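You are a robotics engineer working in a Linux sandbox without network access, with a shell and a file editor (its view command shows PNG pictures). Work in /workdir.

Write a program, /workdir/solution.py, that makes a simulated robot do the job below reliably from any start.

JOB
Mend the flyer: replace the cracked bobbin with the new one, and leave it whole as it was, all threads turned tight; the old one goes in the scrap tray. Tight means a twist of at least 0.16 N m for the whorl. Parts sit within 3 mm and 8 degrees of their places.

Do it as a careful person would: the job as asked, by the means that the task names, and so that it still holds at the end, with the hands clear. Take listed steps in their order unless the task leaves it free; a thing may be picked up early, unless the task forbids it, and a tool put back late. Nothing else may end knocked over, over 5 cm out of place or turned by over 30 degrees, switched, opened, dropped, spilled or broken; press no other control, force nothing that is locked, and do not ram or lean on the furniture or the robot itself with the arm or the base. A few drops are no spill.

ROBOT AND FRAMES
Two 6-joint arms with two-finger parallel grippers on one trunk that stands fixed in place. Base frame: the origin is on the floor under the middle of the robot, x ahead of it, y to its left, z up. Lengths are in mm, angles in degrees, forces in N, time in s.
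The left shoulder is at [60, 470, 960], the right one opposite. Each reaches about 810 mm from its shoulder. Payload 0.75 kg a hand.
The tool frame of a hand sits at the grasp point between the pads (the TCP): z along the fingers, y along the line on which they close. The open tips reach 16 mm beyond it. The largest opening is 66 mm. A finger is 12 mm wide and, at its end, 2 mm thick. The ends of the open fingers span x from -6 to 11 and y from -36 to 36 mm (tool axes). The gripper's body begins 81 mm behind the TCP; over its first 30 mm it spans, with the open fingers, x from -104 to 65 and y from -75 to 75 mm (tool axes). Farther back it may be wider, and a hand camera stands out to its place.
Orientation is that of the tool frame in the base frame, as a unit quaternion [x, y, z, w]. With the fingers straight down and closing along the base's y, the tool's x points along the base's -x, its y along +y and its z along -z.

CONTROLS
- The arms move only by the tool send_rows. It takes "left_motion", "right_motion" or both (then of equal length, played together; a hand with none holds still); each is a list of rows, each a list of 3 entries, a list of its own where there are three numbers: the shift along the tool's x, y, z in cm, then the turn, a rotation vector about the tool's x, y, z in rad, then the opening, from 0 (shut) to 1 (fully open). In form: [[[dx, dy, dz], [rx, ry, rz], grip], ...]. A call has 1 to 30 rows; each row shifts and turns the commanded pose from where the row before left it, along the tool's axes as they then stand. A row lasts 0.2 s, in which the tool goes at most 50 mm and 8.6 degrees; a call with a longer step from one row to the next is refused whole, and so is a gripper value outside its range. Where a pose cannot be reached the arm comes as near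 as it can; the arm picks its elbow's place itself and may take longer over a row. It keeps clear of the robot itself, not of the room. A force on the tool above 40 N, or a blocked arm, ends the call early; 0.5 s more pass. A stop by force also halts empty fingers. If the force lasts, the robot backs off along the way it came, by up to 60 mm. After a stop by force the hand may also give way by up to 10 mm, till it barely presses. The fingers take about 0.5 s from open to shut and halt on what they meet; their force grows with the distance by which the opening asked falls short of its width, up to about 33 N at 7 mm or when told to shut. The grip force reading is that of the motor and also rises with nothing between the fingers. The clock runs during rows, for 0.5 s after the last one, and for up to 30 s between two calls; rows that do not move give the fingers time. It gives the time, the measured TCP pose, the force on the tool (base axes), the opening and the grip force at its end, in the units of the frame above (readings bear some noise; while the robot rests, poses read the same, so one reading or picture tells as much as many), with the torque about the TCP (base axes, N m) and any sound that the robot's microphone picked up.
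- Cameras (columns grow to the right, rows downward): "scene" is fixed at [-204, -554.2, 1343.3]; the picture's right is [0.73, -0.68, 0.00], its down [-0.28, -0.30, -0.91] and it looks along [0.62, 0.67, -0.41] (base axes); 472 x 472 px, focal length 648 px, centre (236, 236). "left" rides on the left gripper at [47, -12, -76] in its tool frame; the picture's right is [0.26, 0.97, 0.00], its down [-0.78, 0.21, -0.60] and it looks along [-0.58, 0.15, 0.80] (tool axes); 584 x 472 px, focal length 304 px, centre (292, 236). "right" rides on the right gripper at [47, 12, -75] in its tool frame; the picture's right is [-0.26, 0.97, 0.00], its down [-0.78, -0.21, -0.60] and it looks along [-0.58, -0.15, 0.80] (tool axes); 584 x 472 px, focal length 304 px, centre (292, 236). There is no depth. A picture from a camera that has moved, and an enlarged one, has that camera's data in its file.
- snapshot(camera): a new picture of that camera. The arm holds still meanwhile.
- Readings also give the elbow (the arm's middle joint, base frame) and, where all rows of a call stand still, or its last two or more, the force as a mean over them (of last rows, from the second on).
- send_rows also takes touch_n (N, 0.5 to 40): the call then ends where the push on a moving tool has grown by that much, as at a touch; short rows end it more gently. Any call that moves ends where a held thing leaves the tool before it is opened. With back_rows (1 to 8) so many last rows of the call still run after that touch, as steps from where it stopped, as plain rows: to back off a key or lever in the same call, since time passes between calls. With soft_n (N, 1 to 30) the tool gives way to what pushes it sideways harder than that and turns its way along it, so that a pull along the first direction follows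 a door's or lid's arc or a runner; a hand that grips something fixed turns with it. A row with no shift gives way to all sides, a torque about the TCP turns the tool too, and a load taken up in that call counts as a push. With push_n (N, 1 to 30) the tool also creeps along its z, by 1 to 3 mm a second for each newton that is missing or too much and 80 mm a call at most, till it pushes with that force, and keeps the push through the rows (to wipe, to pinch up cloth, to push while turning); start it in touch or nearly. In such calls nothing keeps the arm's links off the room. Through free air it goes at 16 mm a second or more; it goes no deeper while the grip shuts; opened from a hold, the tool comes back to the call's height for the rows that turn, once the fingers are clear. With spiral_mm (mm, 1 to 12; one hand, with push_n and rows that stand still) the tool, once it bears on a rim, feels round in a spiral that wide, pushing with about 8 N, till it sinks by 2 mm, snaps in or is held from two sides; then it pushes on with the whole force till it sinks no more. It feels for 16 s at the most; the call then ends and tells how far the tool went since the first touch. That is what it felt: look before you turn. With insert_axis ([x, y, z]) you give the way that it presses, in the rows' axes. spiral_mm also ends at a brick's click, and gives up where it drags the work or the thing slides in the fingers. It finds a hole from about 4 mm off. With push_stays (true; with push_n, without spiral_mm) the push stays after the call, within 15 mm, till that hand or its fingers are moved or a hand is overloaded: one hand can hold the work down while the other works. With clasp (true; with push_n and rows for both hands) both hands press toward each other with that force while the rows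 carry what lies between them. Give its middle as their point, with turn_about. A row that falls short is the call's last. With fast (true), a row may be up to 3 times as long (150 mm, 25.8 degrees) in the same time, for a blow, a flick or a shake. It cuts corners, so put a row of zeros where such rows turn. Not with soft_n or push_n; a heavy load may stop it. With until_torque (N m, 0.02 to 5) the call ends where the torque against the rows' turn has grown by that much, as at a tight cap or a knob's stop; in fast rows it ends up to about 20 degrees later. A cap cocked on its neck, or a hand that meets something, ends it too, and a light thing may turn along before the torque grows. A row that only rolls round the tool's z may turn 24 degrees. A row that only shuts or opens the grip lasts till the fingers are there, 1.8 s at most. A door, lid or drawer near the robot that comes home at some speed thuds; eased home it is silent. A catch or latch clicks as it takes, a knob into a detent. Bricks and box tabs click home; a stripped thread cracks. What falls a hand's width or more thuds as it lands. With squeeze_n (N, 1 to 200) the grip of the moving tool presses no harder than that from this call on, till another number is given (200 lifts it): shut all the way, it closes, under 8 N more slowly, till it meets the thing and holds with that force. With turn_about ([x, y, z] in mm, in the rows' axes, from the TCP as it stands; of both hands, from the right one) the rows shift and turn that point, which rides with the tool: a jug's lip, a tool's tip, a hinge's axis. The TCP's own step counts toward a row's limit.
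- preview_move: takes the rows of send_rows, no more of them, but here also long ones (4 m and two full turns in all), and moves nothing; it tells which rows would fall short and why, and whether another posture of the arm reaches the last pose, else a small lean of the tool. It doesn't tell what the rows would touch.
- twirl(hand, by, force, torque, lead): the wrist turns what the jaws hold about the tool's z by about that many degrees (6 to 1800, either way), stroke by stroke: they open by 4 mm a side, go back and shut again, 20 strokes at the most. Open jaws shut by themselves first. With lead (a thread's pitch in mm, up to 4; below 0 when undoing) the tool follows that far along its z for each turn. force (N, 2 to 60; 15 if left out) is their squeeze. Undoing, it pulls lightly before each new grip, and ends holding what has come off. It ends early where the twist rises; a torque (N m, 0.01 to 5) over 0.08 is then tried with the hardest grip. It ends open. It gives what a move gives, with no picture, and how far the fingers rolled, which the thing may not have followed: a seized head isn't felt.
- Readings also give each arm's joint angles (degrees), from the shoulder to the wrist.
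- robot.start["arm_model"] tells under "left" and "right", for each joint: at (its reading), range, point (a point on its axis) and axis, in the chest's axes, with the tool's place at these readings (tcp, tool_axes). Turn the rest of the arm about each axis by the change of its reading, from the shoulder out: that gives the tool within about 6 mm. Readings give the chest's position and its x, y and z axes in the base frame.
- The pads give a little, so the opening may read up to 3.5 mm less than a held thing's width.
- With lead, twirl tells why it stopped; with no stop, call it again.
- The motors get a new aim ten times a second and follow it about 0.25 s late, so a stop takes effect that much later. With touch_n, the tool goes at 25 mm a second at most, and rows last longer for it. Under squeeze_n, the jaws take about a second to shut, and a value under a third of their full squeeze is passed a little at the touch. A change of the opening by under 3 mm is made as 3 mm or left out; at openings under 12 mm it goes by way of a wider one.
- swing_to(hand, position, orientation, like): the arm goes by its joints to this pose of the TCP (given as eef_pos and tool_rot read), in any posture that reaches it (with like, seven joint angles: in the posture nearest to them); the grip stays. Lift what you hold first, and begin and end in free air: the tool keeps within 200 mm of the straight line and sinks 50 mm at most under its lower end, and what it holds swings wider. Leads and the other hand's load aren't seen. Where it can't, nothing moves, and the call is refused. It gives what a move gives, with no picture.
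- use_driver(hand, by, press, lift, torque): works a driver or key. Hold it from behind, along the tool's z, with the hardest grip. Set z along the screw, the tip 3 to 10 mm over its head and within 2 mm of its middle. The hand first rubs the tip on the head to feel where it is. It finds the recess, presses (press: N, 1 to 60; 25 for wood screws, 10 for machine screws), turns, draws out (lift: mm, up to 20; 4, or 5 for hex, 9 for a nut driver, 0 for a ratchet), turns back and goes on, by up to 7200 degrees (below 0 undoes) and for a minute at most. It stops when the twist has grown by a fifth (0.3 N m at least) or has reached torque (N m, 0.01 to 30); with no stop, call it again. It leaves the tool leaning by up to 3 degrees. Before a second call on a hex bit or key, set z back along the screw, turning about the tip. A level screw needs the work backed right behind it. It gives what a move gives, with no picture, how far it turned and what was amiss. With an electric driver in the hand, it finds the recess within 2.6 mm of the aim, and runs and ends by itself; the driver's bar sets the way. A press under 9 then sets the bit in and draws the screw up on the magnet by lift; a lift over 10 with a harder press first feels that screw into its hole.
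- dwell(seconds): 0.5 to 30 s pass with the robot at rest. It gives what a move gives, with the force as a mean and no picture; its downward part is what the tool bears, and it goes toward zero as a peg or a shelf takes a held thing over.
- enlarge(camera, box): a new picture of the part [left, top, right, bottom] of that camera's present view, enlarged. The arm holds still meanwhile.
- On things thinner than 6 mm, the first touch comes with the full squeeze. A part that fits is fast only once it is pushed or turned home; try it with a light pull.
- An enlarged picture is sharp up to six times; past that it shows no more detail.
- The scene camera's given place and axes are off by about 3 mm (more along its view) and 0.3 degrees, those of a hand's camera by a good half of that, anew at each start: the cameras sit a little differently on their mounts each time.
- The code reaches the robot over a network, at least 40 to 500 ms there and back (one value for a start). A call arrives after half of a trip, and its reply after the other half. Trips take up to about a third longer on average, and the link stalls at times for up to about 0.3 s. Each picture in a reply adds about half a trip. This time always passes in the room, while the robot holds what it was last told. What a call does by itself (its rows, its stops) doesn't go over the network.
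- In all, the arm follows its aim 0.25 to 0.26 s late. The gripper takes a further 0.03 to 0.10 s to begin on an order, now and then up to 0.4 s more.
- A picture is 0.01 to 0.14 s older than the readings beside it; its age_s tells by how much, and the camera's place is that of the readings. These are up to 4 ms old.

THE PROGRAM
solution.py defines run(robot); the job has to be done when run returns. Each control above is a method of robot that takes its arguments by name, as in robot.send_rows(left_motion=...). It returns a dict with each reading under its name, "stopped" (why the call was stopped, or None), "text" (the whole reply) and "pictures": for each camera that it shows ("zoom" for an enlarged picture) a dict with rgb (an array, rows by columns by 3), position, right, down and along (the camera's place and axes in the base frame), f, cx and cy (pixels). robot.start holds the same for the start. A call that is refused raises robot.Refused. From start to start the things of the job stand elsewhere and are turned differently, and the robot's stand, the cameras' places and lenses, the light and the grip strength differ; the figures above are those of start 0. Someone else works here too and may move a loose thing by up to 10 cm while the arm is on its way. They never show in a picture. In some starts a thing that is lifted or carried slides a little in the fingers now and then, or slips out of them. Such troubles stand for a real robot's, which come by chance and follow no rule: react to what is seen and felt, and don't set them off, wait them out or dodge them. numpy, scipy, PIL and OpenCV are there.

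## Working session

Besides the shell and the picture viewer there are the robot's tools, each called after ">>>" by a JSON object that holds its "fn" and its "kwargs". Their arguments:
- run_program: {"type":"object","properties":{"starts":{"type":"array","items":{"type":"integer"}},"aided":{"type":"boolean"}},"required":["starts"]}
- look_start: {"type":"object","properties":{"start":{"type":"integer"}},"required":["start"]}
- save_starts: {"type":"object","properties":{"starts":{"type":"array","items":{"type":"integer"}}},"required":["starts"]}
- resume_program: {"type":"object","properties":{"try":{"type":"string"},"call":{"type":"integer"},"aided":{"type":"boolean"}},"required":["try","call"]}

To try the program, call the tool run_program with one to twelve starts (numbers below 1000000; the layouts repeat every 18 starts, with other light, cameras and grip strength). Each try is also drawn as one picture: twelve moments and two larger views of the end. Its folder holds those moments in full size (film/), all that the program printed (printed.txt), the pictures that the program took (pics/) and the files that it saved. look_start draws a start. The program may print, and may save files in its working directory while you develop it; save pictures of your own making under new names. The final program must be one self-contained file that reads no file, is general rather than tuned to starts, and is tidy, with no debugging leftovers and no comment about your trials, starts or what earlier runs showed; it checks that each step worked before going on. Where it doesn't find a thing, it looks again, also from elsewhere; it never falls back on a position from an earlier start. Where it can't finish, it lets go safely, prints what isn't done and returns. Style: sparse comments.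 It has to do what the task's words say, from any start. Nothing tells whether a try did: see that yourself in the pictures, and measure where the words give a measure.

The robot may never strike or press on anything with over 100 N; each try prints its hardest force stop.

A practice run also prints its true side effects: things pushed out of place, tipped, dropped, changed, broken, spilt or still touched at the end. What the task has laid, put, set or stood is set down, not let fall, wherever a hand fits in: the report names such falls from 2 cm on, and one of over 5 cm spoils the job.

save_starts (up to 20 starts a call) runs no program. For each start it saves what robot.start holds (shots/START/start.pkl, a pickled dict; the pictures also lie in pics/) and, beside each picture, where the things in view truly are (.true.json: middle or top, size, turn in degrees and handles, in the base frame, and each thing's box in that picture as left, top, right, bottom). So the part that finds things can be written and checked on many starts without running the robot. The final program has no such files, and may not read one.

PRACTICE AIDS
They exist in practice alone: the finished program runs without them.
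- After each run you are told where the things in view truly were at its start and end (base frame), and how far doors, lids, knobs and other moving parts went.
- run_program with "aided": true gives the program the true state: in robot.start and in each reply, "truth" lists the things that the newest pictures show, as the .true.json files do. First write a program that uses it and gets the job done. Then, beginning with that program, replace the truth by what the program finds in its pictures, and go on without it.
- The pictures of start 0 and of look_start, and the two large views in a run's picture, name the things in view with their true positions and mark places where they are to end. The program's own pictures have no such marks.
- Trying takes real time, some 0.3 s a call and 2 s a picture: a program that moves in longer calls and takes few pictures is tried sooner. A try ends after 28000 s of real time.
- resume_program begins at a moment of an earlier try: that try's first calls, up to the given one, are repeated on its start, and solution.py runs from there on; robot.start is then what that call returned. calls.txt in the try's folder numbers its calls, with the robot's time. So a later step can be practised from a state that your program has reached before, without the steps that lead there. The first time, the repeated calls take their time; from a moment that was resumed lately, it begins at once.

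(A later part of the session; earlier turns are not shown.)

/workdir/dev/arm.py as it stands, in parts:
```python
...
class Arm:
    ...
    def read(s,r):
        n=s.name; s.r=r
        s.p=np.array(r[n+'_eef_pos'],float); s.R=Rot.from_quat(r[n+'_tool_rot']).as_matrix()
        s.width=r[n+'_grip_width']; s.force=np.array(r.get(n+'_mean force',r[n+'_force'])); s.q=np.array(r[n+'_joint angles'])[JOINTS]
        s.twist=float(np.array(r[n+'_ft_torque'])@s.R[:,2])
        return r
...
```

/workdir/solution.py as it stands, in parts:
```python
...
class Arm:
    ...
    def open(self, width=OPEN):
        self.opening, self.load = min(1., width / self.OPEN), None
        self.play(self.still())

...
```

```bash
cd /workdir; ls runs/055_start205 runs/057_start200; grep -rl "idle friction" --include=*.py . /tmp 2>/dev/null | head; cat runs/057_start200/calls.txt | tail -n 5; tail -n 3 runs/054_start211/calls.txt; sed -n 535,720p solution.py
```

```text
runs/055_start205:
calls.txt
film
film.png
pics
printed.txt
solution.py

runs/057_start200:
calls.txt
film
film.png
pics
printed.txt
solution.py
./runs/057_start200/solution.py
./runs/056_start209/solution.py
./runs/055_start205/solution.py
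341 489.8 s send_rows
342 490.6 s send_rows
343 491.4 s send_rows
344 493.3 s send_rows
345 494.9 s send_rows
277 444.6 s swing_to
278 445.4 s swing_to
279 448.4 s send_rows
            pose = pose.turned(turn(way * min(.05, -self.spare(pose) / self.WRIST)), pivot)
        raise Miss(f"{np.round(pivot)} is out of the {self.name} arm's reach")

    def rows(self, goal, step=45.):
        twist = rotvec(self.command.R.T @ goal.R)
        shift = goal.p - self.command.p
        n = int(max(1, np.ceil(np.linalg.norm(shift) / step), np.ceil(np.degrees(np.linalg.norm(twist)) / 8)))
        rows = [[list(shift @ self.command.R @ turn(twist * i / n) / n / 10), list(twist / n), self.opening]
                for i in range(n)]
        self.command = goal
        return rows

    def still(self, n=1):
        return [[[0, 0, 0], [0, 0, 0], self.opening]] * n

    def play(self, rows, **options):
        """Plays rows; tells whether they ended on the touch or torque asked for."""
        for i in range(0, len(rows), 30):
            self.note(self.robot.send_rows(**{self.name + '_motion': rows[i:i + 30]}, **options))
            why = self.reply['stopped']
            if why or 'out of reach' in self.reply['text']:
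                self.sync()
                if why and not {'touch_n', 'until_torque'} & set(options):
                    raise Miss(f'the {self.name} arm {why}')
                return bool(why)
        return False

    def aim(self, q, lead=0.):
        """Rows that make the joints come to rest at q."""
        return self.rows(self.forward(np.clip(q + self.sag(q) + lead, self.LOW + [0, 0, 2, 0, 0, 0], self.HIGH))[0])

    def relax(self, down=0.):
        """Takes the strain off the arm, but for a light push down."""
        q = self.inverse(self.told(self.reachable(self.pose.moved(-down * UP))), self.q) if down else self.q
        self.play(self.aim(q))

    def follow(self, path, extra=0., hold=False, free=False, **options):
        """Goes through joint positions, leading each joint by its friction. In free air it learns the sag."""
        rows, last = [], self.q
        for q in path:
            rows += self.aim(q, np.sign(q - last) * (np.abs(q - last) > .04) * (self.FRICTION + extra))
            last = q
        self.play(rows + self.still(2) + ([] if hold else self.aim(last)), **options)
        if free:
            lag = self.inverse(self.command, self.q) - self.q - self.sag(self.q)
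            self.bias = np.clip(self.bias + .35 * np.clip(lag, -1, 1), -.8, .8)

    def line(self, *goals, step=25., **options):
        """Goes straight from goal to goal; the last joint takes the long way round where its range demands."""
        path, pose, q = [], self.pose, self.q
        for goal in goals:
            n = int(max(1, np.ceil(np.linalg.norm(goal.p - pose.p) / step), np.ceil(pose.angle_to(goal) / 6)))
            for i in range(n):
                q = self.inverse(self.told(self.reachable(pose.towards(goal, (i + 1) / n))), q)
                path.append(q)
            excess = 360 * round(q[5] / 360)
            for i in range(n):
                path[i - n][5] -= excess * (i + 1) / n
            pose = goal
        self.follow(path, **options)
        if options.get('free') and np.linalg.norm(self.pose.p - pose.p) > 20:
            self.relax()
            raise Miss(f'the {self.name} arm did not arrive')

    def lower(self, goal, point=np.zeros(3)):
        """Goes down onto something that the tool meets at the goal, and rests on it."""
        beyond = np.interp(self.spare(goal), (30, 150), (5, 2.5))
        self.line(self.reachable(goal.moved(-beyond * UP), point), step=6, hold=True, touch_n=20)
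        self.relax(beyond / 2)

    def settle(self, goal, across=.8, along=3., point=np.zeros(3), tries=5):
        """Brings a point of the tool to where the goal pose has it."""
        goal, extra = self.reachable(goal, point), np.zeros((2, 6))
        for attempt in range(tries + 1):
            error, turned = self.told(goal)(point) - self.read(point), self.pose.angle_to(goal)
            if flat(error) < across and abs(error[2]) < along and turned < 1.8:
                return True
            if attempt == tries:
                return False
            if flat(error) > 4 or abs(error[2]) > 8 or turned > 1.6:
                self.line(goal, free=True)
                continue
            J = self.forward(self.q)[1]
            J = J[:3] + np.cross(J[3:].T, self.read.R @ point).T
            error[2] *= abs(error[2]) > along / 2
            q, start = self.q.copy(), self.q
            q[[0, 1, 4]] += np.linalg.solve(J[:, [0, 1, 4]], error)
            side = (q > start).astype(int), np.arange(6)
            self.follow([q], extra[side], free=True)
            extra[side] += np.clip((q - self.q) * np.sign(q - start), -.3, .4)

    def sync(self):
        """Makes the commanded pose known, by a move to where the tool is."""
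        self.command = self.forward(self.q + self.sag(self.q))[0]
        try:
            self.note(self.robot.swing_to(hand=self.name, position=list(self.command.p),
                                          orientation=list(Rotation.from_matrix(self.command.R).as_quat()),
                                          like=list(self.reply[self.name + '_joint angles'])))
        except self.robot.Refused:
            self.command = self.read

    def roll(self, to, step=22., **options):
        """Turns the last joint to an angle."""
        by = to - self.inverse(self.command, self.q)[5]
        n = int(max(1, np.ceil(abs(by) / step)))
        self.command = self.command @ Pose(R=spin(by))
        return self.play([[[0, 0, 0], [0, 0, np.radians(by) / n], self.opening]] * n, **options)

    def holds(self):
        return self.load is not None and self.width > 2 * self.load.radius - 10

    def open(self, width=OPEN):
        self.opening, self.load = min(1., width / self.OPEN), None
        self.play(self.still())

    def shut(self):
        self.opening = 0.
        self.play(self.still(), squeeze_n=self.SQUEEZE)


# ---------------------------------------------------------------- the workplace

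BENCH, BENCH_REACH = np.array([480., 0., 780.]), np.array([200., 480.])
AHEAD = np.array([1., 0., 0.])
FAIR_FIT, GOOD_FIT, SURE_FIT = .32, .42, .52
CELL = 5.


class Part:
    def __init__(self, name, solid, seat, hues, saturations):
        self.name, self.solid, self.seat, self.pose, self.failed_grasps = name, solid, seat, None, []
        self.colours = np.array([hues, saturations]).T
        self.radius, self.height = solid.profile[:, :2].max(0)
        self.tall, self.reversible = solid is BOBBIN, solid is not WHORL
        self.opening = min(2 * self.radius + 15, Arm.OPEN)
        self.sure_fit = GOOD_FIT if self.tall else SURE_FIT  # other things are more easily taken for a small part
        rims = solid.profile[solid.profile[:, 0] == self.radius, 1]
        self.middle, self.flip = self.height / 2 * UP, Pose((rims[0] + rims[-1]) * UP, np.diag([1, -1, -1]))

    @property
    def lies(self):
        return abs(self.pose.axis[2]) < .99

    def points(self):
        return self.pose(self.solid.corners())

    def lying(self):
        """The ways in which it may lie on its side."""
        yaws = range(0, 180 if self.reversible else 360, 10 if self.tall else 20)
        return [Pose(self.radius * UP, spin(yaw) @ between(UP, AHEAD)) @ Pose(-self.middle) for yaw in yaws]

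    def has_colour(self, view, pose):
        """Whether the part's colour shows there; glare pales some of it."""
        points = self.solid.corners()
        points = pose((points[flat(points) > 6] - self.middle) * [.7, .7, .9] + self.middle)
        points = points[view.sees(points)]
        if not len(points):
            return False
        hue, saturation, _ = view.colour(points)
        colour = np.median(hue), np.percentile(saturation, 80)
        return (self.colours[0] <= colour).all() and (colour <= self.colours[1]).all()

    def right_way(self, view, pose):
        """The pose or its reverse: a blind bore shows as a dark spot only if it faces the camera."""
        facing, averted = sorted((pose, pose @ self.flip), key=lambda end: end.inverse()(view.eye)[2])
        value = view.colour(facing(grid(0 * UP, 9, 9)))[2]
        return facing if value[4] < .7 * np.delete(value, 4).min() else averted

    def note(self, pose):
        """Takes a pose as it was seen; one that is nearly level counts as level."""
        if self.reversible and pose.axis[2] < 0:
            pose = pose @ self.flip
        if abs(pose.axis[2]) > .99:
            pose = pose.turned(between(pose.axis, np.sign(pose.axis[2]) * UP), pose(2 * self.middle))
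        self.pose = pose


class Workplace:
    """Knows where things are, looks for them, and moves the hands among them."""

    def __init__(self, robot):
        self.robot, self.scene = robot, Camera(robot, 'scene')
        self.arms = [Arm(robot, 'left'), Arm(robot, 'right')]
        self.old = Part('cracked bobbin', BOBBIN, 0., (-60, 300), (0, .65))
        self.new = Part('new bobbin', BOBBIN, 0., (8, 40), (.45, 1))
        self.collar = Part('collar', COLLAR, 100., (-5, 24), (.33, 1))
```

```bash
cd /workdir; sed -n 720,900p solution.py
```

```text
        self.collar = Part('collar', COLLAR, 100., (-5, 24), (.33, 1))
        self.whorl = Part('whorl', WHORL, 114.5, (10, 36), (.3, 1))
        self.parts = [self.old, self.new, self.collar, self.whorl]
        self.stack = [self.old, self.collar, self.whorl]
        self.flyer, self.table, self.tray = None, BENCH[2], None
        self.cells, self.bare = None, False

    def other(self, arm):
        return self.arms[arm is self.arms[0]]

    def nearest(self, point):
        return sorted(self.arms, key=lambda arm: flat(arm.shoulder - point))

    def below(self, point):
        return np.r_[point[:2], self.table]

    def assembly(self):
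        return FLYER + [part.solid.moved(part.seat * UP) for part in self.stack]

    def loose(self, but=None):
        return [part for part in self.parts if part.pose and part is not but and part not in self.stack]

    def in_tray(self, part, margin=0.):
        return part in self.loose() and (np.abs(self.tray.inverse()(part.points())[:, :2]) < TRAY_HALF + margin).all()

    def obstacles(self, but):
        """Rounded boxes that stand on the table: the pose of the top's middle, half the sides, and the radius."""
        boxes = [(self.flyer.raised(-33), (34, 50), 0), (self.flyer.raised(14), (0, 40), 14)]
        if but not in self.stack:
            boxes += [(self.flyer @ Pose([0, y, 80]), 0, 9) for y in (-47, 47)]
            boxes += [(self.flyer.raised(part.seat + part.height), 0, part.radius) for part in self.stack]
            boxes += [(self.flyer.raised(SPINDLE), 0, 9)]
        for side in np.vstack([np.eye(2), -np.eye(2)]):
            boxes.append((self.tray @ Pose([*side * TRAY_HALF, TRAY_RIM]), TRAY_HALF * (side == 0), 3))
        for part in self.loose(but):
            points, middle = part.points(), part.pose(part.middle)
            boxes.append((Pose([*middle[:2], points[:, 2].max()]), 0, flat(points - middle).max()))
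        return boxes

    def clearance(self, poses, part, above=0.):
        """The least gap between what stands above a level and a hand that is open for a part, at each pose."""
        hand = hand_points(part.opening)
        points = np.array([pose(hand) for pose in poses])
        gaps = [np.where(hand[:, 2] < -45, points[..., 2] - self.table, np.inf)]
        for top, half, radius in self.obstacles(part):
            if top.p[2] > above:
                local = top.inverse()(points)
                gaps.append(np.maximum(flat(np.maximum(np.abs(local[..., :2]) - half, 0)) - radius, local[..., 2]))
        return np.min(gaps, (0, 2))

    def travel(self, arm, goal):
        """Goes up, across above everything, and down."""
        def high(pose):
            low = lowest(pose(hand_points(arm.width)))
            if arm.load:
                low = min(low, pose.p[2] - np.linalg.norm(arm.grip(arm.load.solid.corners()), axis=1).max())
            return pose.moved(UP * max(0., self.table + BLOCK + SPINDLE + 30 - low))

        bends = [high(pose) for pose in (arm.pose, goal) if high(pose).p[2] > pose.p[2] + 1]
        arm.line(*bends, goal, step=25. if arm.load else 40., free=True)

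    def retire(self, arm):
        home = arm.frame(arm.shoulder + [290, -arm.side * 60, 290], 35)
        if not arm.load and np.linalg.norm(home.p - arm.pose.p) > 40:
            self.travel(arm, home)

    def observe(self, arm, swing=0., first=False):
        """Puts an empty hand where it sees the flyer from the side."""
        out = spin(swing) @ arm.outward(self.flyer.p)
        self.travel(arm, pointing(self.flyer.p - 170 * out + 140 * UP, 40, out, UP))
        self.register(arm, first)
        return out

    def watch(self, arm, point, swing):
        """Puts an empty hand where it sees a point on the table from above, if it can get there."""
        back, out = np.clip(flat(point - arm.shoulder) - 280, 0, 240), spin(swing) @ arm.outward(point)
        tilt = np.degrees(np.arctan2(back + 65, 310)) - 15
        pose = pointing(self.below(point) + 260 * UP - back * out, tilt, out, UP)
        if arm.load or not arm.reaches(pose):
            return False
        self.retire(self.other(arm))
        if flat(self.other(arm).pose.p - pose.p) < 200:
            return False
        self.travel(arm, pose)
        if self.flyer:
            with suppress(Miss):
                self.register(arm, least=SURE_FIT)
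        return True

    def cameras(self, point, swings=(0, 35, -35)):
        """Cameras that may show a point; empty hands move to see it from new sides."""
        yield self.scene
        for swing, arm in product(swings, self.nearest(point)):
            if self.watch(arm, point, swing):
                yield arm.camera

    def look(self, camera, points=None, margin=0., but=None):
        view, arm = camera.look(points, margin), camera.arm
        if arm and arm.load and arm.load is not but:
            view.cover((arm.pose @ arm.grip)(arm.load.solid.corners()))
        return view

    def find_flyer(self):
        shape = self.assembly()
        turned = [solid for solid in shape if flat(solid.at) == 0]
        for camera in self.cameras(BENCH):
            tilt = 3. if camera.arm else 0.
            for guess in camera.look().scan(turned, [Pose(BLOCK * UP)], BENCH, BENCH_REACH)[:3]:
                view = camera.look(guess(corners(shape)), 15)
                pose = view.fit(turned, guess, 12, tilt).pose
                maps = view.nearness(max(1., 1.5 / view.pixel(pose.p)))
                pose = max((pose @ Pose(R=spin(yaw)) for yaw in range(0, 180, 3)),
                           key=lambda at: view.rate(*view.contour(shape, at, 2., True), at.R[None], at.p[None], *maps))
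                pose, score = view.fit(shape, pose, 2, tilt, 3)
                if score > GOOD_FIT:
                    self.flyer, self.table = Pose(pose.p, between(pose.axis, UP) @ pose.R), pose.p[2] - BLOCK
                    self.cells = grid(self.below(pose.p) + 20 * AHEAD, np.array([175, 450]), CELL).reshape(71, 181, 3)
                    return
        raise Miss('the flyer is not in sight')

    def register(self, arm, first=False, least=FAIR_FIT):
        """Corrects an arm's readings by how it sees the flyer."""
        shape, best = self.assembly(), Fit(None, least)
        for shift, tilt, yaw in [(3., 1.2, 1.), (8., 3., 3.), (13., 4., 4.), (18., 5., 5.)][first:]:
            view = self.look(arm.camera, self.flyer(corners(shape)), 3 * shift)
            best = max(best, view.fit(shape, self.flyer, shift, tilt, yaw, arm.pose.p), key=lambda fit: fit.score)
            if best.pose and best.score > GOOD_FIT:
                break
        if not best.pose:
            raise Miss('the flyer does not look as expected')
        arm.correct(self.flyer @ best.pose.inverse() @ arm.pose)

    def sight(self, part, camera, guess, shift, tilt, least=GOOD_FIT):
        """The part's pose, if it shows near the guess."""
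        view = self.look(camera, guess(part.solid.corners()), 2.5 * shift + 2, part)
        pose, score = view.fit([part.solid], guess, shift, tilt, tilt * flat(guess.axis), guess(part.middle))
        return pose if score > least else None

    def search(self, part, camera, middle):
        """Looks for a part through one camera: standing, lying, or come to rest on the flyer."""
        view, shape = self.look(camera), [part.solid]
        scans = [(view.scan(shape, [Pose()], middle, 240), 2., 3),
                 (view.scan(shape, part.lying(), middle, 240, part.height / 30), 10., 3)]
        if not part.tall:
            levels = [Pose(-33 * UP)] + [Pose(100 * UP)] * bool(self.stack)
            scans.insert(1, (view.scan(shape, levels, self.flyer.p, 0), 4., 2))
        taken = [other.pose(other.middle) for other in self.loose(part)] + [self.flyer.p]
        for guesses, tilt, most in scans:
            tried = []
            for guess in guesses:
                place = guess(part.middle)
                if len(tried) < most and flat(place - (taken + tried)).min() > 15 and part.has_colour(view, guess):
                    tried.append(place)
                    pose = self.sight(part, camera, guess, 8, tilt, part.sure_fit)
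                    if pose and flat(pose(part.middle) - taken).min() > 15 and part.has_colour(view, pose):
                        return pose if part.reversible else part.right_way(view, pose)

    def find(self, part):
        """Finds a loose part, near where it was last or anywhere on the bench."""
        pose = part.pose and self.sight(part, self.scene, part.pose, 3, 1., part.sure_fit)
        if pose:
            return part.note(pose)
        last = self.below((part.pose or self.flyer).p)
        for aside, swings in ((0, (0, 35, -35)), (250, (0,)), (-250, (0,))):
            middle = last + [0, aside, 0]
            for camera in self.cameras(middle, swings):
                pose = (camera.arm or part.reversible) and self.search(part, camera, middle)
                if pose:
                    return part.note(pose)
        raise Miss(f'the {part.name} is not in sight')

    def find_tray(self):
        """Takes a clear sight of the tray's whole rim; a partial one only confirms that it has not moved."""
        def green(pose):
            hue, saturation, _ = view.colour(pose(grid(TRAY_RIM * UP, 45, 9)))
            return np.mean((abs(hue - 145) < 45) & (saturation > .1)) > .3

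        def rated(guess):
            pose, score = view.fit(TRAY, guess, 4, 1. if camera.arm else 0., 5)
            return Fit(pose, score * view.sees(pose(TRAY[0].outline(view.eye, 5)[0])).mean())
```

```bash
cd /workdir; diff dev/final_054.py runs/057_start200/solution.py | head -80; cp runs/057_start200/solution.py dev/measure_stub.py; cp dev/measure_stub.py solution.py; for s in 212 213 214 215 216 217; do echo -n "$s "; tail -n 1 runs/058_start$s/calls.txt; done
```

```text
1,6c1
< """Mend the flyer: swap the cracked bobbin for the new one and screw the whorl back on."""
< from collections import namedtuple
< from contextlib import suppress
< from itertools import chain, islice, product
< 
< import cv2
---
> import sys,json,glob; sys.path.insert(0,'/workdir/dev')
8,1428c3,8
< from scipy.spatial.transform import Rotation
< 
< UP = np.array([0., 0., 1.])
< 
< 
< class Miss(Exception):
<     """A step did not work."""
< 
< 
< # ---------------------------------------------------------------- geometry
< 
< def unit(v):
<     v = np.asarray(v, float)
<     return v / np.linalg.norm(v, axis=-1, keepdims=True)
< 
< 
< def turn(vector):
<     return Rotation.from_rotvec(vector).as_matrix()
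< 
< 
< def rotvec(R):
<     return Rotation.from_matrix(R).as_rotvec()
< 
< 
< def spin(degrees):
<     return turn(np.radians(degrees) * UP)
< 
< 
< def between(a, b):
<     """The least rotation that takes direction a to direction b."""
<     axis = np.cross(a, b)
<     return turn(unit(axis + 1e-12) * np.arctan2(np.linalg.norm(axis), np.dot(a, b)))
< 
< 
< def angle(a, b):
<     return np.degrees(np.arccos(np.clip(np.dot(a, b), -1, 1)))
< 
< 
< def flat(v):
<     return np.linalg.norm(np.asarray(v)[..., :2], axis=-1)
< 
< 
< def lowest(points):
<     return points[:, 2].min()
< 
< 
< def grid(middle, reach, step):
<     """Points on a level about the middle."""
<     x, y = (np.arange(-round(r / step), round(r / step) + 1) * step for r in reach * np.ones(2))
<     return middle + np.stack(np.meshgrid(x, y, 0., indexing='ij'), -1).reshape(-1, 3)
< 
< 
< class Pose:
<     def __init__(self, p=(0, 0, 0), R=np.eye(3)):
<         self.p, self.R = np.array(p, float), np.array(R, float)
< 
<     def __call__(self, points):
<         return np.asarray(points, float) @ self.R.T + self.p
< 
<     def __matmul__(self, other):
<         return Pose(self(other.p), self.R @ other.R)
< 
<     @property
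<     def axis(self):
<         return self.R[:, 2]
< 
<     def inverse(self):
<         return Pose(-self.p @ self.R, self.R.T)
< 
<     def moved(self, by):
212 273 472.6 s swing_to
213 285 481.0 s swing_to
214 322 521.8 s swing_to
215 278 585.2 s swing_to
216 280 445.0 s swing_to
217 281 583.4 s swing_to
```

```bash
cd /workdir; cat dev/measure_stub.py
```

```text
import sys,json,glob; sys.path.insert(0,'/workdir/dev')
import numpy as np
from job import *
class R:
    def __init__(s,robot):
        s.r=robot; s.start=dict(robot.start); s.start['pictures']={}
        for c in ('scene','left','right'): s.start['pictures'][c]=robot.snapshot(camera=c)['pictures'][c]
    def __getattr__(s,k): return getattr(s.r,k)
def run(robot):
    J=Job(R(robot)); J.stack=[J.new,J.collar,J.whorl]
    for a in J.arms: a.camera.calibrate(); a.sync()
    J.find_flyer(); arm=J.nearest(J.flyer.p)[0]; J.observe(arm,first=True)
    arm.open(J.whorl.opening); J.travel(arm,arm.frame(J.flyer([0,0,170]),0,0)); J.register(arm)
    arm.line(arm.frame(J.flyer([0,0,145]),0,0)); J.register(arm)
    def step():
        arm.roll(arm.inverse(arm.command,arm.q)[5]-1.); return -arm.twist
    arm.roll(10); fr=np.mean([step() for _ in range(10)][3:])
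    J.grip_whorl(arm,0)
    t=[step()-fr for _ in range(45)]
    print('idle friction %.3f'%fr,'loosening twist by degree',np.round(t,2).tolist())
    print('peak (mean of 2) %.2f, last 8 %.2f'%(np.convolve(t,[.5,.5],'valid').max(),np.mean(t[-8:])))
    arm.open(); arm.line(arm.pose.raised(-45))
```

>>> {"fn": "resume_program", "kwargs": {"try": "058_start212", "call": 273}}

```text
start 212: the program ran to its end; ended at 553 s after 80 calls; force stops 0; side effects: none; picture: runs/059_start212/film.png
truly, at the start (base frame, mm): new bobbin middle [534.0, 238.0, 830.0], turned 157.0 degrees; leather collar middle [430.0, 160.0, 945.0], turned -90.0 degrees; whorl middle [430.0, 160.0, 963.0], turned -90.0 degrees; cracked bobbin middle [430.0, 160.0, 888.0], turned -90.0 degrees; scrap tray inside top [415.0, -5.0, 784.0], turned -90.0 degrees; scrap tray middle [415.0, -5.0, 795.0], turned -90.0 degrees; cake of yarn middle [480.0, -185.0, 807.0], turned -90.0 degrees; woven place mat middle [510.0, 474.0, 781.0], its own corners [[661.0, 418.0, 781.0], [660.0, 420.0, 783.0], [363.0, 422.0, 783.0], [361.0, 421.0, 781.0]], 52% lying open; yarn winder crank middle [650.0, -65.0, 882.0], turned to 0.0 degrees (shut 0.0, open 360.0); cake of yarn middle [440.0, -305.0, 807.0], turned -90.0 degrees
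truly, at the end (base frame, mm): new bobbin middle [430.0, 160.0, 888.0], turned 176.0 degrees; leather collar middle [430.0, 160.0, 945.0], turned -75.0 degrees; whorl middle [430.0, 160.0, 963.0], turned 156.0 degrees; cracked bobbin middle [417.0, -2.0, 834.0], turned -79.0 degrees; scrap tray inside top [415.0, -5.0, 784.0], turned -90.0 degrees; scrap tray middle [415.0, -5.0, 795.0], turned -90.0 degrees; yarn winder crank middle [650.0, -65.0, 882.0], turned to 0.0 degrees (shut 0.0, open 360.0); cone of yarn middle [710.0, 340.0, 871.0], turned -90.0 degrees; woven place mat middle [510.0, 474.0, 781.0], its own corners [[661.0, 418.0, 781.0], [660.0, 420.0, 783.0], [363.0, 422.0, 783.0], [361.0, 421.0, 781.0]], 52% lying open; cake of yarn middle [480.0, -185.0, 807.0], turned -90.0 degrees
truly, parts that move: yarn winder crank turns from 0 (shut) to 360 (open) degrees: 0 at the start, 0 to 0 on the way, 0 at the end; fifth handwork table drawer slides from 0 (shut) to 340 (open) mm: 0 at the start, 0 to 0 on the way, 0 at the end; last handwork table drawer slides from 0 (shut) to 340 (open) mm: 0 at the start, 0 to 0 on the way, 0 at the end
idle friction 0.003 loosening twist by degree [0.32, 0.27, 0.28, 0.28, 0.23, 0.24, 0.17, 0.2, 0.21, 0.19, 0.14, 0.14, 0.18, 0.15, 0.12, 0.1, 0.11, 0.08, 0.07, 0.03, 0.06, 0.06, 0.04, 0.06, 0.06, 0.06, 0.06, 0.05, 0.04, 0.07, 0.1, 0.07, 0.04, 0.07, 0.06, 0.07, 0.05, 0.06, 0.03, 0.06, 0.03, 0.07, 0.05, 0.02, 0.05]
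peak (mean of 2) 0.29, last 8 0.05
```

>>> {"fn": "resume_program", "kwargs": {"try": "058_start213", "call": 285}}

```text
start 213: the program ran to its end; ended at 559 s after 81 calls; force stops 0; side effects: none; picture: runs/060_start213/film.png
truly, at the start (base frame, mm): new bobbin middle [523.0, 186.0, 830.0], turned 21.0 degrees; leather collar middle [430.0, 60.0, 945.0], turned -90.0 degrees; whorl middle [430.0, 60.0, 963.0], turned -90.0 degrees; cracked bobbin middle [430.0, 60.0, 888.0], turned -90.0 degrees; scrap tray inside top [415.0, -105.0, 784.0], turned -90.0 degrees; scrap tray middle [415.0, -105.0, 795.0], turned -90.0 degrees; cake of yarn middle [480.0, -285.0, 807.0], turned -90.0 degrees; woven place mat middle [510.0, 374.0, 781.0], its own corners [[661.0, 318.0, 781.0], [660.0, 320.0, 783.0], [363.0, 322.0, 783.0], [361.0, 321.0, 781.0]], 52% lying open; yarn winder crank middle [650.0, -165.0, 882.0], turned to 0.0 degrees (shut 0.0, open 360.0)
truly, at the end (base frame, mm): new bobbin middle [430.0, 59.0, 888.0], turned -19.0 degrees; leather collar middle [430.0, 60.0, 945.0], turned 107.0 degrees; whorl middle [430.0, 60.0, 963.0], turned -139.0 degrees; cracked bobbin middle [413.0, -106.0, 834.0], turned -76.0 degrees; scrap tray inside top [415.0, -105.0, 784.0], turned -90.0 degrees; scrap tray middle [415.0, -105.0, 795.0], turned -90.0 degrees; yarn winder crank middle [650.0, -165.0, 882.0], turned to 0.0 degrees (shut 0.0, open 360.0); cone of yarn middle [710.0, 240.0, 871.0], turned -90.0 degrees; woven place mat middle [510.0, 374.0, 781.0], its own corners [[661.0, 318.0, 781.0], [660.0, 320.0, 783.0], [363.0, 322.0, 783.0], [361.0, 321.0, 781.0]], 52% lying open; cake of yarn middle [480.0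, -285.0, 807.0], turned -90.0 degrees
truly, parts that move: yarn winder crank turns from 0 (shut) to 360 (open) degrees: 0 at the start, 0 to 0 on the way, 0 at the end; fifth handwork table drawer slides from 0 (shut) to 340 (open) mm: 0 at the start, 0 to 0 on the way, 0 at the end; fourth handwork table drawer slides from 0 (shut) to 340 (open) mm: 0 at the start, 0 to 0 on the way, 0 at the end; third handwork table drawer slides from 0 (shut) to 340 (open) mm: 0 at the start, 0 to 0 on the way, 0 at the end; last handwork table drawer slides from 0 (shut) to 340 (open) mm: 0 at the start, 0 to 0 on the way, 0 at the end
idle friction 0.013 loosening twist by degree [0.13, 0.13, 0.13, 0.16, 0.15, 0.11, 0.05, 0.1, 0.11, 0.17, 0.25, 0.32, 0.25, 0.23, 0.23, 0.22, 0.25, 0.21, 0.17, 0.2, 0.18, 0.17, 0.12, 0.16, 0.13, 0.1, 0.08, 0.09, 0.08, 0.06, 0.03, 0.06, 0.03, 0.03, 0.04, 0.01, 0.05, 0.02, 0.04, 0.04, 0.04, 0.01, 0.08, 0.04, 0.03]
peak (mean of 2) 0.28, last 8 0.04
```

>>> {"fn": "resume_program", "kwargs": {"try": "058_start214", "call": 322}}

```text
start 214: the program ran to its end; ended at 600 s after 81 calls; force stops 0; side effects: none; picture: runs/061_start214/film.png
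truly, at the start (base frame, mm): new bobbin middle [521.0, 171.0, 830.0], turned 121.0 degrees; leather collar middle [430.0, 60.0, 945.0], turned -90.0 degrees; whorl middle [430.0, 60.0, 963.0], turned -90.0 degrees; cracked bobbin middle [430.0, 60.0, 888.0], turned -90.0 degrees; scrap tray inside top [415.0, -105.0, 784.0], turned -90.0 degrees; scrap tray middle [415.0, -105.0, 795.0], turned -90.0 degrees; cake of yarn middle [480.0, -285.0, 807.0], turned -90.0 degrees; woven place mat middle [510.0, 374.0, 781.0], its own corners [[661.0, 318.0, 781.0], [660.0, 320.0, 783.0], [363.0, 322.0, 783.0], [361.0, 321.0, 781.0]], 52% lying open; yarn winder crank middle [650.0, -165.0, 882.0], turned to 0.0 degrees (shut 0.0, open 360.0)
truly, at the end (base frame, mm): new bobbin middle [431.0, 60.0, 888.0], turned 126.0 degrees; leather collar middle [431.0, 60.0, 945.0], turned -82.0 degrees; whorl middle [430.0, 60.0, 963.0], turned -137.0 degrees; cracked bobbin middle [411.0, -106.0, 834.0], turned -72.0 degrees; scrap tray inside top [415.0, -105.0, 784.0], turned -90.0 degrees; scrap tray middle [415.0, -105.0, 795.0], turned -90.0 degrees; yarn winder crank middle [650.0, -165.0, 882.0], turned to 0.0 degrees (shut 0.0, open 360.0); cone of yarn middle [710.0, 240.0, 871.0], turned -90.0 degrees; fourth handwork table drawer middle [501.0, 171.0, 655.0], slid to 0.0 (shut 0.0, open 340.0); woven place mat middle [510.0, 374.0, 781.0], its own corners [[661.0, 318.0, 781.0], [660.0, 320.0, 783.0], [363.0, 322.0, 783.0], [361.0, 321.0, 781.0]], 52% lying open; cake of yarn middle [480.0, -285.0, 807.0], turned -90.0 degrees; fifth handwork table drawer middle [501.0, -135.0, 655.0], slid to 0.0 (shut 0.0, open 340.0)
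truly, parts that move: yarn winder crank turns from 0 (shut) to 360 (open) degrees: 0 at the start, 0 to 0 on the way, 0 at the end; fifth handwork table drawer slides from 0 (shut) to 340 (open) mm: 0 at the start, 0 to 0 on the way, 0 at the end; fourth handwork table drawer slides from 0 (shut) to 340 (open) mm: 0 at the start, 0 to 0 on the way, 0 at the end; third handwork table drawer slides from 0 (shut) to 340 (open) mm: 0 at the start, 0 to 0 on the way, 0 at the end; last handwork table drawer slides from 0 (shut) to 340 (open) mm: 0 at the start, 0 to 0 on the way, 0 at the end
idle friction 0.017 loosening twist by degree [0.21, 0.23, 0.28, 0.32, 0.25, 0.21, 0.22, 0.27, 0.21, 0.19, 0.18, 0.2, 0.18, 0.09, 0.13, 0.12, 0.12, 0.11, 0.08, 0.07, 0.08, 0.05, 0.01, 0.03, 0.05, -0.02, 0.07, 0.04, 0.06, 0.02, 0.03, 0.05, 0.02, 0.04, 0.04, 0.03, 0.05, 0.03, 0.08, 0.03, 0.02, 0.06, 0.06, 0.01, 0.03]
peak (mean of 2) 0.30, last 8 0.04
```

>>> {"fn": "resume_program", "kwargs": {"try": "058_start215", "call": 278}}

```text
start 215: the program ran to its end; ended at 692 s after 79 calls; force stops 0; side effects: none; picture: runs/062_start215/film.png
truly, at the start (base frame, mm): new bobbin middle [543.0, 204.0, 830.0], turned 151.0 degrees; leather collar middle [430.0, 160.0, 945.0], turned -90.0 degrees; whorl middle [430.0, 160.0, 963.0], turned -90.0 degrees; cracked bobbin middle [430.0, 160.0, 888.0], turned -90.0 degrees; scrap tray inside top [415.0, -5.0, 784.0], turned -90.0 degrees; scrap tray middle [415.0, -5.0, 795.0], turned -90.0 degrees; cake of yarn middle [480.0, -185.0, 807.0], turned -90.0 degrees; cake of yarn middle [440.0, -305.0, 807.0], turned -90.0 degrees; yarn winder crank middle [650.0, -65.0, 882.0], turned to 0.0 degrees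 (shut 0.0, open 360.0); woven place mat middle [510.0, 474.0, 781.0], its own corners [[661.0, 418.0, 781.0], [660.0, 420.0, 783.0], [363.0, 422.0, 783.0], [361.0, 421.0, 781.0]], 52% lying open
truly, at the end (base frame, mm): new bobbin middle [430.0, 159.0, 888.0], turned 103.0 degrees; leather collar middle [431.0, 160.0, 945.0], turned -76.0 degrees; whorl middle [430.0, 160.0, 963.0], turned -163.0 degrees; cracked bobbin middle [419.0, -8.0, 834.0], turned -77.0 degrees; scrap tray inside top [415.0, -5.0, 784.0], turned -90.0 degrees; scrap tray middle [415.0, -5.0, 795.0], turned -90.0 degrees; yarn winder crank middle [650.0, -65.0, 882.0], turned to 0.0 degrees (shut 0.0, open 360.0); cone of yarn middle [710.0, 340.0, 871.0], turned -90.0 degrees; woven place mat middle [510.0, 474.0, 781.0], its own corners [[661.0, 418.0, 781.0], [660.0, 420.0, 783.0], [363.0, 422.0, 783.0], [361.0, 421.0, 781.0]], 52% lying open; cake of yarn middle [480.0, -185.0, 807.0], turned -90.0 degrees
truly, parts that move: yarn winder crank turns from 0 (shut) to 360 (open) degrees: 0 at the start, 0 to 0 on the way, 0 at the end; fifth handwork table drawer slides from 0 (shut) to 340 (open) mm: 0 at the start, 0 to 0 on the way, 0 at the end; fourth handwork table drawer slides from 0 (shut) to 340 (open) mm: 0 at the start, 0 to 0 on the way, 0 at the end; third handwork table drawer slides from 0 (shut) to 340 (open) mm: 0 at the start, 0 to 0 on the way, 0 at the end; last handwork table drawer slides from 0 (shut) to 340 (open) mm: 0 at the start, 0 to 0 on the way, 0 at the end
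idle friction 0.014 loosening twist by degree [0.26, 0.29, 0.25, 0.27, 0.25, 0.28, 0.19, 0.19, 0.19, 0.21, 0.2, 0.16, 0.1, 0.13, 0.11, 0.12, 0.13, 0.09, 0.09, 0.08, 0.05, 0.04, 0.05, 0.07, 0.05, 0.09, 0.04, 0.05, 0.06, 0.03, 0.07, 0.07, 0.05, 0.09, 0.07, 0.07, -0.01, 0.01, 0.03, 0.06, 0.03, 0.06, 0.04, 0.02, 0.04]
peak (mean of 2) 0.27, last 8 0.04
```

>>> {"fn": "resume_program", "kwargs": {"try": "058_start216", "call": 280}}

```text
start 216: the program ran to its end; ended at 513 s after 79 calls; force stops 0; side effects: none; picture: runs/063_start216/film.png
truly, at the start (base frame, mm): new bobbin middle [338.0, 13.0, 830.0], turned 169.0 degrees; leather collar middle [430.0, 60.0, 945.0], turned -90.0 degrees; whorl middle [430.0, 60.0, 963.0], turned -90.0 degrees; cracked bobbin middle [430.0, 60.0, 888.0], turned -90.0 degrees; scrap tray inside top [415.0, -105.0, 784.0], turned -90.0 degrees; scrap tray middle [415.0, -105.0, 795.0], turned -90.0 degrees; cake of yarn middle [480.0, -285.0, 807.0], turned -90.0 degrees; woven place mat middle [510.0, 374.0, 781.0], its own corners [[661.0, 318.0, 781.0], [660.0, 320.0, 783.0], [363.0, 322.0, 783.0], [361.0, 321.0, 781.0]], 52% lying open
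truly, at the end (base frame, mm): new bobbin middle [430.0, 60.0, 888.0], turned 134.0 degrees; leather collar middle [430.0, 60.0, 945.0], turned -85.0 degrees; whorl middle [430.0, 60.0, 963.0], turned 101.0 degrees; cracked bobbin middle [410.0, -111.0, 834.0], turned -76.0 degrees; scrap tray inside top [415.0, -105.0, 784.0], turned -90.0 degrees; scrap tray middle [415.0, -105.0, 795.0], turned -90.0 degrees; yarn winder crank middle [650.0, -165.0, 882.0], turned to 0.0 degrees (shut 0.0, open 360.0); cone of yarn middle [710.0, 240.0, 871.0], turned -90.0 degrees; fourth handwork table drawer middle [501.0, 171.0, 655.0], slid to 0.0 (shut 0.0, open 340.0); woven place mat middle [510.0, 374.0, 781.0], its own corners [[661.0, 318.0, 781.0], [660.0, 320.0, 783.0], [363.0, 322.0, 783.0], [361.0, 321.0, 781.0]], 52% lying open; fifth handwork table drawer middle [501.0, -135.0, 655.0], slid to 0.0 (shut 0.0, open 340.0)
truly, parts that move: yarn winder crank turns from 0 (shut) to 360 (open) degrees: 0 at the start, 0 to 0 on the way, 0 at the end; fifth handwork table drawer slides from 0 (shut) to 340 (open) mm: 0 at the start, 0 to 0 on the way, 0 at the end; fourth handwork table drawer slides from 0 (shut) to 340 (open) mm: 0 at the start, 0 to 0 on the way, 0 at the end; third handwork table drawer slides from 0 (shut) to 340 (open) mm: 0 at the start, 0 to 0 on the way, 0 at the end; last handwork table drawer slides from 0 (shut) to 340 (open) mm: 0 at the start, 0 to 0 on the way, 0 at the end
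idle friction 0.018 loosening twist by degree [0.21, 0.23, 0.26, 0.27, 0.24, 0.24, 0.26, 0.23, 0.21, 0.18, 0.2, 0.15, 0.1, 0.13, 0.14, 0.15, 0.08, 0.1, 0.07, 0.04, 0.04, 0.08, 0.06, 0.01, 0.03, 0.05, 0.03, 0.04, 0.08, 0.07, 0.02, 0.02, 0.03, 0.03, 0.03, 0.05, 0.04, 0.05, 0.02, 0.04, 0.04, 0.03, 0.03, -0.0, 0.04]
peak (mean of 2) 0.27, last 8 0.03
```

>>> {"fn": "resume_program", "kwargs": {"try": "058_start217", "call": 281}}

```text
start 217: the program ran to its end; ended at 683 s after 78 calls; force stops 0; side effects: none; picture: runs/064_start217/film.png
truly, at the start (base frame, mm): new bobbin middle [494.0, 233.0, 830.0], turned 164.0 degrees; leather collar middle [430.0, 60.0, 945.0], turned -90.0 degrees; whorl middle [430.0, 60.0, 963.0], turned -90.0 degrees; cracked bobbin middle [430.0, 60.0, 888.0], turned -90.0 degrees; scrap tray inside top [415.0, -105.0, 784.0], turned -90.0 degrees; scrap tray middle [415.0, -105.0, 795.0], turned -90.0 degrees; cake of yarn middle [480.0, -285.0, 807.0], turned -90.0 degrees
truly, at the end (base frame, mm): new bobbin middle [430.0, 60.0, 888.0], turned 142.0 degrees; leather collar middle [430.0, 60.0, 945.0], turned 76.0 degrees; whorl middle [430.0, 60.0, 963.0], turned -81.0 degrees; cracked bobbin middle [411.0, -113.0, 834.0], turned -76.0 degrees; scrap tray middle [415.0, -105.0, 795.0], turned -90.0 degrees; yarn winder crank middle [650.0, -165.0, 882.0], turned to 0.0 degrees (shut 0.0, open 360.0); cone of yarn middle [710.0, 240.0, 871.0], turned -90.0 degrees; woven place mat middle [510.0, 374.0, 781.0], its own corners [[661.0, 318.0, 781.0], [660.0, 320.0, 783.0], [362.0, 322.0, 783.0], [361.0, 321.0, 781.0]], 52% lying open; cake of yarn middle [480.0, -285.0, 807.0], turned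 -90.0 degrees
truly, parts that move: yarn winder crank turns from 0 (shut) to 360 (open) degrees: 0 at the start, 0 to 0 on the way, 0 at the end; fifth handwork table drawer slides from 0 (shut) to 340 (open) mm: 0 at the start, 0 to 0 on the way, 0 at the end; fourth handwork table drawer slides from 0 (shut) to 340 (open) mm: 0 at the start, 0 to 0 on the way, 0 at the end; third handwork table drawer slides from 0 (shut) to 340 (open) mm: 0 at the start, 0 to 0 on the way, 0 at the end; last handwork table drawer slides from 0 (shut) to 340 (open) mm: 0 at the start, 0 to 0 on the way, 0 at the end
idle friction 0.010 loosening twist by degree [0.11, 0.14, 0.18, 0.19, 0.15, 0.16, 0.25, 0.2, 0.21, 0.26, 0.24, 0.31, 0.26, 0.26, 0.26, 0.27, 0.29, 0.25, 0.24, 0.27, 0.27, 0.15, 0.21, 0.18, 0.17, 0.16, 0.21, 0.14, 0.13, 0.1, 0.1, 0.11, 0.09, 0.04, 0.04, 0.06, 0.06, 0.05, 0.04, 0.01, 0.05, 0.02, 0.06, 0.05, 0.06]
peak (mean of 2) 0.28, last 8 0.04
```

>>> {"fn": "resume_program", "kwargs": {"try": "054_start208", "call": 274}}

```text
start 208: the program ran to its end; ended at 484 s after 79 calls; force stops 0; side effects: none; picture: runs/065_start208/film.png
truly, at the start (base frame, mm): new bobbin middle [539.0, 173.0, 830.0], turned 106.0 degrees; leather collar middle [430.0, 160.0, 945.0], turned -90.0 degrees; whorl middle [430.0, 160.0, 963.0], turned -90.0 degrees; cracked bobbin middle [430.0, 160.0, 888.0], turned -90.0 degrees; scrap tray inside top [415.0, -5.0, 784.0], turned -90.0 degrees; scrap tray middle [415.0, -5.0, 795.0], turned -90.0 degrees; cake of yarn middle [480.0, -185.0, 807.0], turned -90.0 degrees; cake of yarn middle [440.0, -305.0, 807.0], turned -90.0 degrees; yarn winder crank middle [650.0, -65.0, 882.0], turned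 to 0.0 degrees (shut 0.0, open 360.0)
truly, at the end (base frame, mm): new bobbin middle [430.0, 160.0, 888.0], turned 143.0 degrees; leather collar middle [430.0, 160.0, 945.0], turned -90.0 degrees; whorl middle [430.0, 160.0, 963.0], turned 102.0 degrees; cracked bobbin middle [417.0, -8.0, 834.0], turned -77.0 degrees; scrap tray inside top [415.0, -5.0, 784.0], turned -90.0 degrees; scrap tray middle [415.0, -5.0, 795.0], turned -90.0 degrees; yarn winder crank middle [650.0, -65.0, 882.0], turned to 0.0 degrees (shut 0.0, open 360.0); cone of yarn middle [710.0, 340.0, 871.0], turned -90.0 degrees; woven place mat middle [510.0, 474.0, 781.0], its own corners [[661.0, 418.0, 781.0], [660.0, 420.0, 783.0], [362.0, 422.0, 783.0], [361.0, 421.0, 781.0]], 52% lying open; cake of yarn middle [480.0, -185.0, 807.0], turned -90.0 degrees
truly, parts that move: yarn winder crank turns from 0 (shut) to 360 (open) degrees: 0 at the start, 0 to 0 on the way, 0 at the end; fifth handwork table drawer slides from 0 (shut) to 340 (open) mm: 0 at the start, 0 to 0 on the way, 0 at the end; fourth handwork table drawer slides from 0 (shut) to 340 (open) mm: 0 at the start, 0 to 0 on the way, 0 at the end; third handwork table drawer slides from 0 (shut) to 340 (open) mm: 0 at the start, 0 to 0 on the way, 0 at the end; last handwork table drawer slides from 0 (shut) to 340 (open) mm: 0 at the start, 0 to 0 on the way, 0 at the end
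idle friction 0.004 loosening twist by degree [0.27, 0.31, 0.24, 0.25, 0.27, 0.25, 0.24, 0.23, 0.21, 0.22, 0.17, 0.19, 0.14, 0.14, 0.15, 0.14, 0.07, 0.09, 0.06, 0.09, 0.09, 0.0, 0.04, 0.02, 0.03, 0.05, 0.04, 0.08, 0.02, 0.08, 0.07, 0.05, 0.01, 0.02, 0.03, 0.03, 0.05, 0.07, 0.03, 0.05, 0.02, 0.08, 0.06, 0.05, 0.03]
peak (mean of 2) 0.29, last 8 0.05
```

>>> {"fn": "resume_program", "kwargs": {"try": "054_start210", "call": 269}}

```text
start 210: the program ran to its end; ended at 614 s after 79 calls; force stops 0; side effects: none; picture: runs/066_start210/film.png
truly, at the start (base frame, mm): new bobbin middle [488.0, 152.0, 830.0], turned -175.0 degrees; leather collar middle [430.0, 60.0, 945.0], turned -90.0 degrees; whorl middle [430.0, 60.0, 963.0], turned -90.0 degrees; cracked bobbin middle [430.0, 60.0, 888.0], turned -90.0 degrees; scrap tray inside top [415.0, -105.0, 784.0], turned -90.0 degrees; scrap tray middle [415.0, -105.0, 795.0], turned -90.0 degrees; cake of yarn middle [480.0, -285.0, 807.0], turned -90.0 degrees
truly, at the end (base frame, mm): new bobbin middle [430.0, 60.0, 888.0], turned -141.0 degrees; leather collar middle [430.0, 60.0, 945.0], turned 94.0 degrees; whorl middle [430.0, 60.0, 963.0], turned -105.0 degrees; cracked bobbin middle [417.0, -110.0, 834.0], turned -74.0 degrees; scrap tray inside top [415.0, -105.0, 784.0], turned -90.0 degrees; scrap tray middle [415.0, -105.0, 795.0], turned -90.0 degrees; yarn winder crank middle [650.0, -165.0, 882.0], turned to 0.0 degrees (shut 0.0, open 360.0); cone of yarn middle [710.0, 240.0, 871.0], turned -90.0 degrees; woven place mat middle [510.0, 374.0, 781.0], its own corners [[661.0, 318.0, 781.0], [660.0, 320.0, 783.0], [362.0, 322.0, 783.0], [361.0, 321.0, 781.0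]], 52% lying open; cake of yarn middle [480.0, -285.0, 807.0], turned -90.0 degrees
truly, parts that move: yarn winder crank turns from 0 (shut) to 360 (open) degrees: 0 at the start, 0 to 0 on the way, 0 at the end; fifth handwork table drawer slides from 0 (shut) to 340 (open) mm: 0 at the start, 0 to 0 on the way, 0 at the end; fourth handwork table drawer slides from 0 (shut) to 340 (open) mm: 0 at the start, 0 to 0 on the way, 0 at the end; third handwork table drawer slides from 0 (shut) to 340 (open) mm: 0 at the start, 0 to 0 on the way, 0 at the end; last handwork table drawer slides from 0 (shut) to 340 (open) mm: 0 at the start, 0 to 0 on the way, 0 at the end
idle friction 0.024 loosening twist by degree [0.05, 0.15, 0.17, 0.22, 0.26, 0.23, 0.22, 0.21, 0.15, 0.2, 0.18, 0.18, 0.17, 0.1, 0.13, 0.12, 0.06, 0.08, 0.07, 0.1, 0.06, 0.06, 0.06, 0.02, 0.04, 0.03, 0.07, 0.01, 0.02, 0.0, 0.02, 0.01, 0.04, -0.02, 0.02, 0.0, 0.03, 0.05, 0.02, 0.03, 0.06, 0.02, 0.02, 0.04, 0.02]
peak (mean of 2) 0.25, last 8 0.03
```

>>> {"fn": "resume_program", "kwargs": {"try": "054_start211", "call": 279}}

```text
start 211: the program ran to its end; ended at 515 s after 78 calls; force stops 0; side effects: none; picture: runs/067_start211/film.png
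truly, at the start (base frame, mm): new bobbin middle [395.0, -6.0, 830.0], turned 129.0 degrees; leather collar middle [430.0, -90.0, 945.0], turned -90.0 degrees; whorl middle [430.0, -90.0, 963.0], turned -90.0 degrees; cracked bobbin middle [430.0, -90.0, 888.0], turned -90.0 degrees; scrap tray inside top [415.0, -255.0, 784.0], turned -90.0 degrees; scrap tray middle [415.0, -255.0, 795.0], turned -90.0 degrees; woven place mat middle [510.0, 224.0, 781.0], its own corners [[661.0, 168.0, 781.0], [660.0, 170.0, 783.0], [363.0, 172.0, 783.0], [361.0, 171.0, 781.0]], 52% lying open
truly, at the end (base frame, mm): new bobbin middle [430.0, -90.0, 888.0], turned 112.0 degrees; leather collar middle [430.0, -90.0, 945.0], turned -108.0 degrees; whorl middle [430.0, -90.0, 963.0], turned 106.0 degrees; cracked bobbin middle [419.0, -258.0, 834.0], turned -107.0 degrees; scrap tray inside top [415.0, -255.0, 784.0], turned -90.0 degrees; scrap tray middle [415.0, -255.0, 795.0], turned -90.0 degrees; yarn winder crank middle [650.0, -315.0, 882.0], turned to 0.0 degrees (shut 0.0, open 360.0); cone of yarn middle [710.0, 90.0, 871.0], turned -90.0 degrees; fourth handwork table drawer middle [501.0, 21.0, 655.0], slid to 0.0 (shut 0.0, open 340.0); woven place mat middle [510.0, 224.0, 781.0], its own corners [[661.0, 168.0, 781.0], [660.0, 170.0, 783.0], [363.0, 172.0, 783.0], [361.0, 171.0, 781.0]], 52% lying open; fifth handwork table drawer middle [501.0, -285.0, 655.0], slid to 0.0 (shut 0.0, open 340.0)
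truly, parts that move: fourth handwork table drawer slides from 0 (shut) to 340 (open) mm: 0 at the start, 0 to 0 on the way, 0 at the end; yarn winder crank turns from 0 (shut) to 360 (open) degrees: 0 at the start, 0 to 0 on the way, 0 at the end; fifth handwork table drawer slides from 0 (shut) to 340 (open) mm: 0 at the start, 0 to 0 on the way, 0 at the end; last handwork table drawer slides from 0 (shut) to 340 (open) mm: 0 at the start, 0 to 0 on the way, 0 at the end
idle friction 0.016 loosening twist by degree [0.17, 0.02, 0.02, 0.01, 0.02, 0.04, 0.01, 0.14, 0.21, 0.24, 0.23, 0.23, 0.25, 0.24, 0.24, 0.24, 0.22, 0.19, 0.15, 0.16, 0.17, 0.14, 0.17, 0.12, 0.08, 0.09, 0.08, 0.06, 0.06, 0.05, 0.05, 0.06, 0.1, -0.01, 0.01, 0.02, 0.02, 0.07, 0.01, -0.01, 0.01, 0.02, 0.04, 0.06, 0.04]
peak (mean of 2) 0.24, last 8 0.03
```

```bash
cd /workdir; cp dev/final_054.py solution.py; md5sum solution.py runs/058_start212/solution.py runs/054_start208/solution.py; python3 -c "import ast;ast.parse(open('solution.py').read());print('ok')"; for s in 200 201 202 203 204 205 206 207 208 209 210 211; do echo "$s: $(cat runs/054_start$s/printed.txt | tr '\n' ' ')"; done
python3 - <<'E'
from PIL import Image, ImageDraw
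M=Image.new('RGB',(1280,1800))
for i,s in enumerate((213,214,215)):
    M.paste(Image.open(f'/workdir/runs/058_start{s}/film.png').convert('RGB').crop((0,0,1280,600)),(0,600*i))
M.save('/workdir/dev/films_058.png')
E
awk '{printf "%s:%s ", $1, substr($4,1,2)}' runs/058_start214/calls.txt
```

```text
fffe277ddef990e3c923bcf66a76a9dd  solution.py
fffe277ddef990e3c923bcf66a76a9dd  runs/058_start212/solution.py
fffe277ddef990e3c923bcf66a76a9dd  runs/054_start208/solution.py
ok
200: 
201: 
202: 
203: 
204: 
205: Trying again: the left arm stopped in row 7 (left hand): the held thing left the tool; the commanded pose is now the measured one. 
206: Trying again: the new bobbin is not where it was. 
207: 
208: 
209: 
210: 
211: 
1:sn 2:sw 3:se 4:sn 5:sw 6:se 7:sn 8:en 9:se 10:en 11:se 12:se 13:en 14:se 15:en 16:sn 17:se 18:sn 19:se 20:sn 21:en 22:sn 23:se 24:se 25:se 26:en 27:se 28:en 29:se 30:se 31:se 32:se 33:se 34:se 35:se 36:se 37:se 38:se 39:se 40:se 41:se 42:se 43:se 44:se 45:se 46:se 47:se 48:se 49:se 50:se 51:se 52:se 53:se 54:se 55:se 56:se 57:se 58:se 59:se 60:se 61:se 62:se 63:en 64:se 65:en 66:en 67:se 68:se 69:sw 70:se 71:se 72:se 73:en 74:sw 75:se 76:se 77:en 78:se 79:en 80:se 81:se 82:se 83:se 84:se 85:en 86:se 87:se 88:en 89:se 90:en 91:en 92:se 93:se 94:se 95:se 96:se 97:en 98:sn 99:sw 100:se 101:se 102:en 103:se 104:en 105:se 106:se 107:se 108:se 109:se 110:se 111:en 112:se 113:sn 114:en 115:se 116:se 117:se 118:se 119:se 120:en 121:sw 122:se 123:se 124:en 125:se 126:en 127:se 128:se 129:se 130:se 131:en 132:se 133:se 134:en 135:en 136:se 137:en 138:en 139:en 140:se 141:se 142:se 143:se 144:se 145:en 146:se 147:se 148:se 149:se 150:se 151:en 152:se 153:en 154:se 155:en 156:se 157:en 158:se 159:en 160:se 161:se 162:en 163:se 164:se 165:en 166:en 167:se 168:sw 169:se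 170:se 171:en 172:se 173:en 174:se 175:se 176:se 177:se 178:se 179:se 180:en 181:se 182:se 183:en 184:se 185:en 186:en 187:se 188:se 189:se 190:se 191:se 192:en 193:en 194:se 195:en 196:en 197:se 198:se 199:en 200:en 201:se 202:se 203:en 204:en 205:sw 206:se 207:se 208:en 209:se 210:en 211:se 212:se 213:se 214:se 215:se 216:en 217:se 218:se 219:en 220:se 221:se 222:en 223:en 224:se 225:se 226:se 227:se 228:en 229:en 230:se 231:se 232:en 233:en 234:se 235:en 236:en 237:se 238:se 239:se 240:se 241:se 242:en 243:en 244:se 245:se 246:se 247:se 248:se 249:en 250:en 251:se 252:se 253:en 254:en 255:se 256:en 257:en 258:se 259:se 260:se 261:se 262:en 263:en 264:se 265:se 266:en 267:en 268:se 269:se 270:se 271:se 272:se 273:se 274:se 275:se 276:se 277:se 278:se 279:se 280:se 281:se 282:se 283:se 284:se 285:se 286:se 287:se 288:se 289:se 290:se 291:se 292:se 293:se 294:se 295:se 296:se 297:sw 298:se 299:se 300:se 301:se 302:se 303:se 304:se 305:se 306:se 307:se 308:se 309:se 310:se 311:se 312:se 313:se 314:se 315:se 316:se 317:en 318:en 319:en 320:sw 321:se 322:sw 
```

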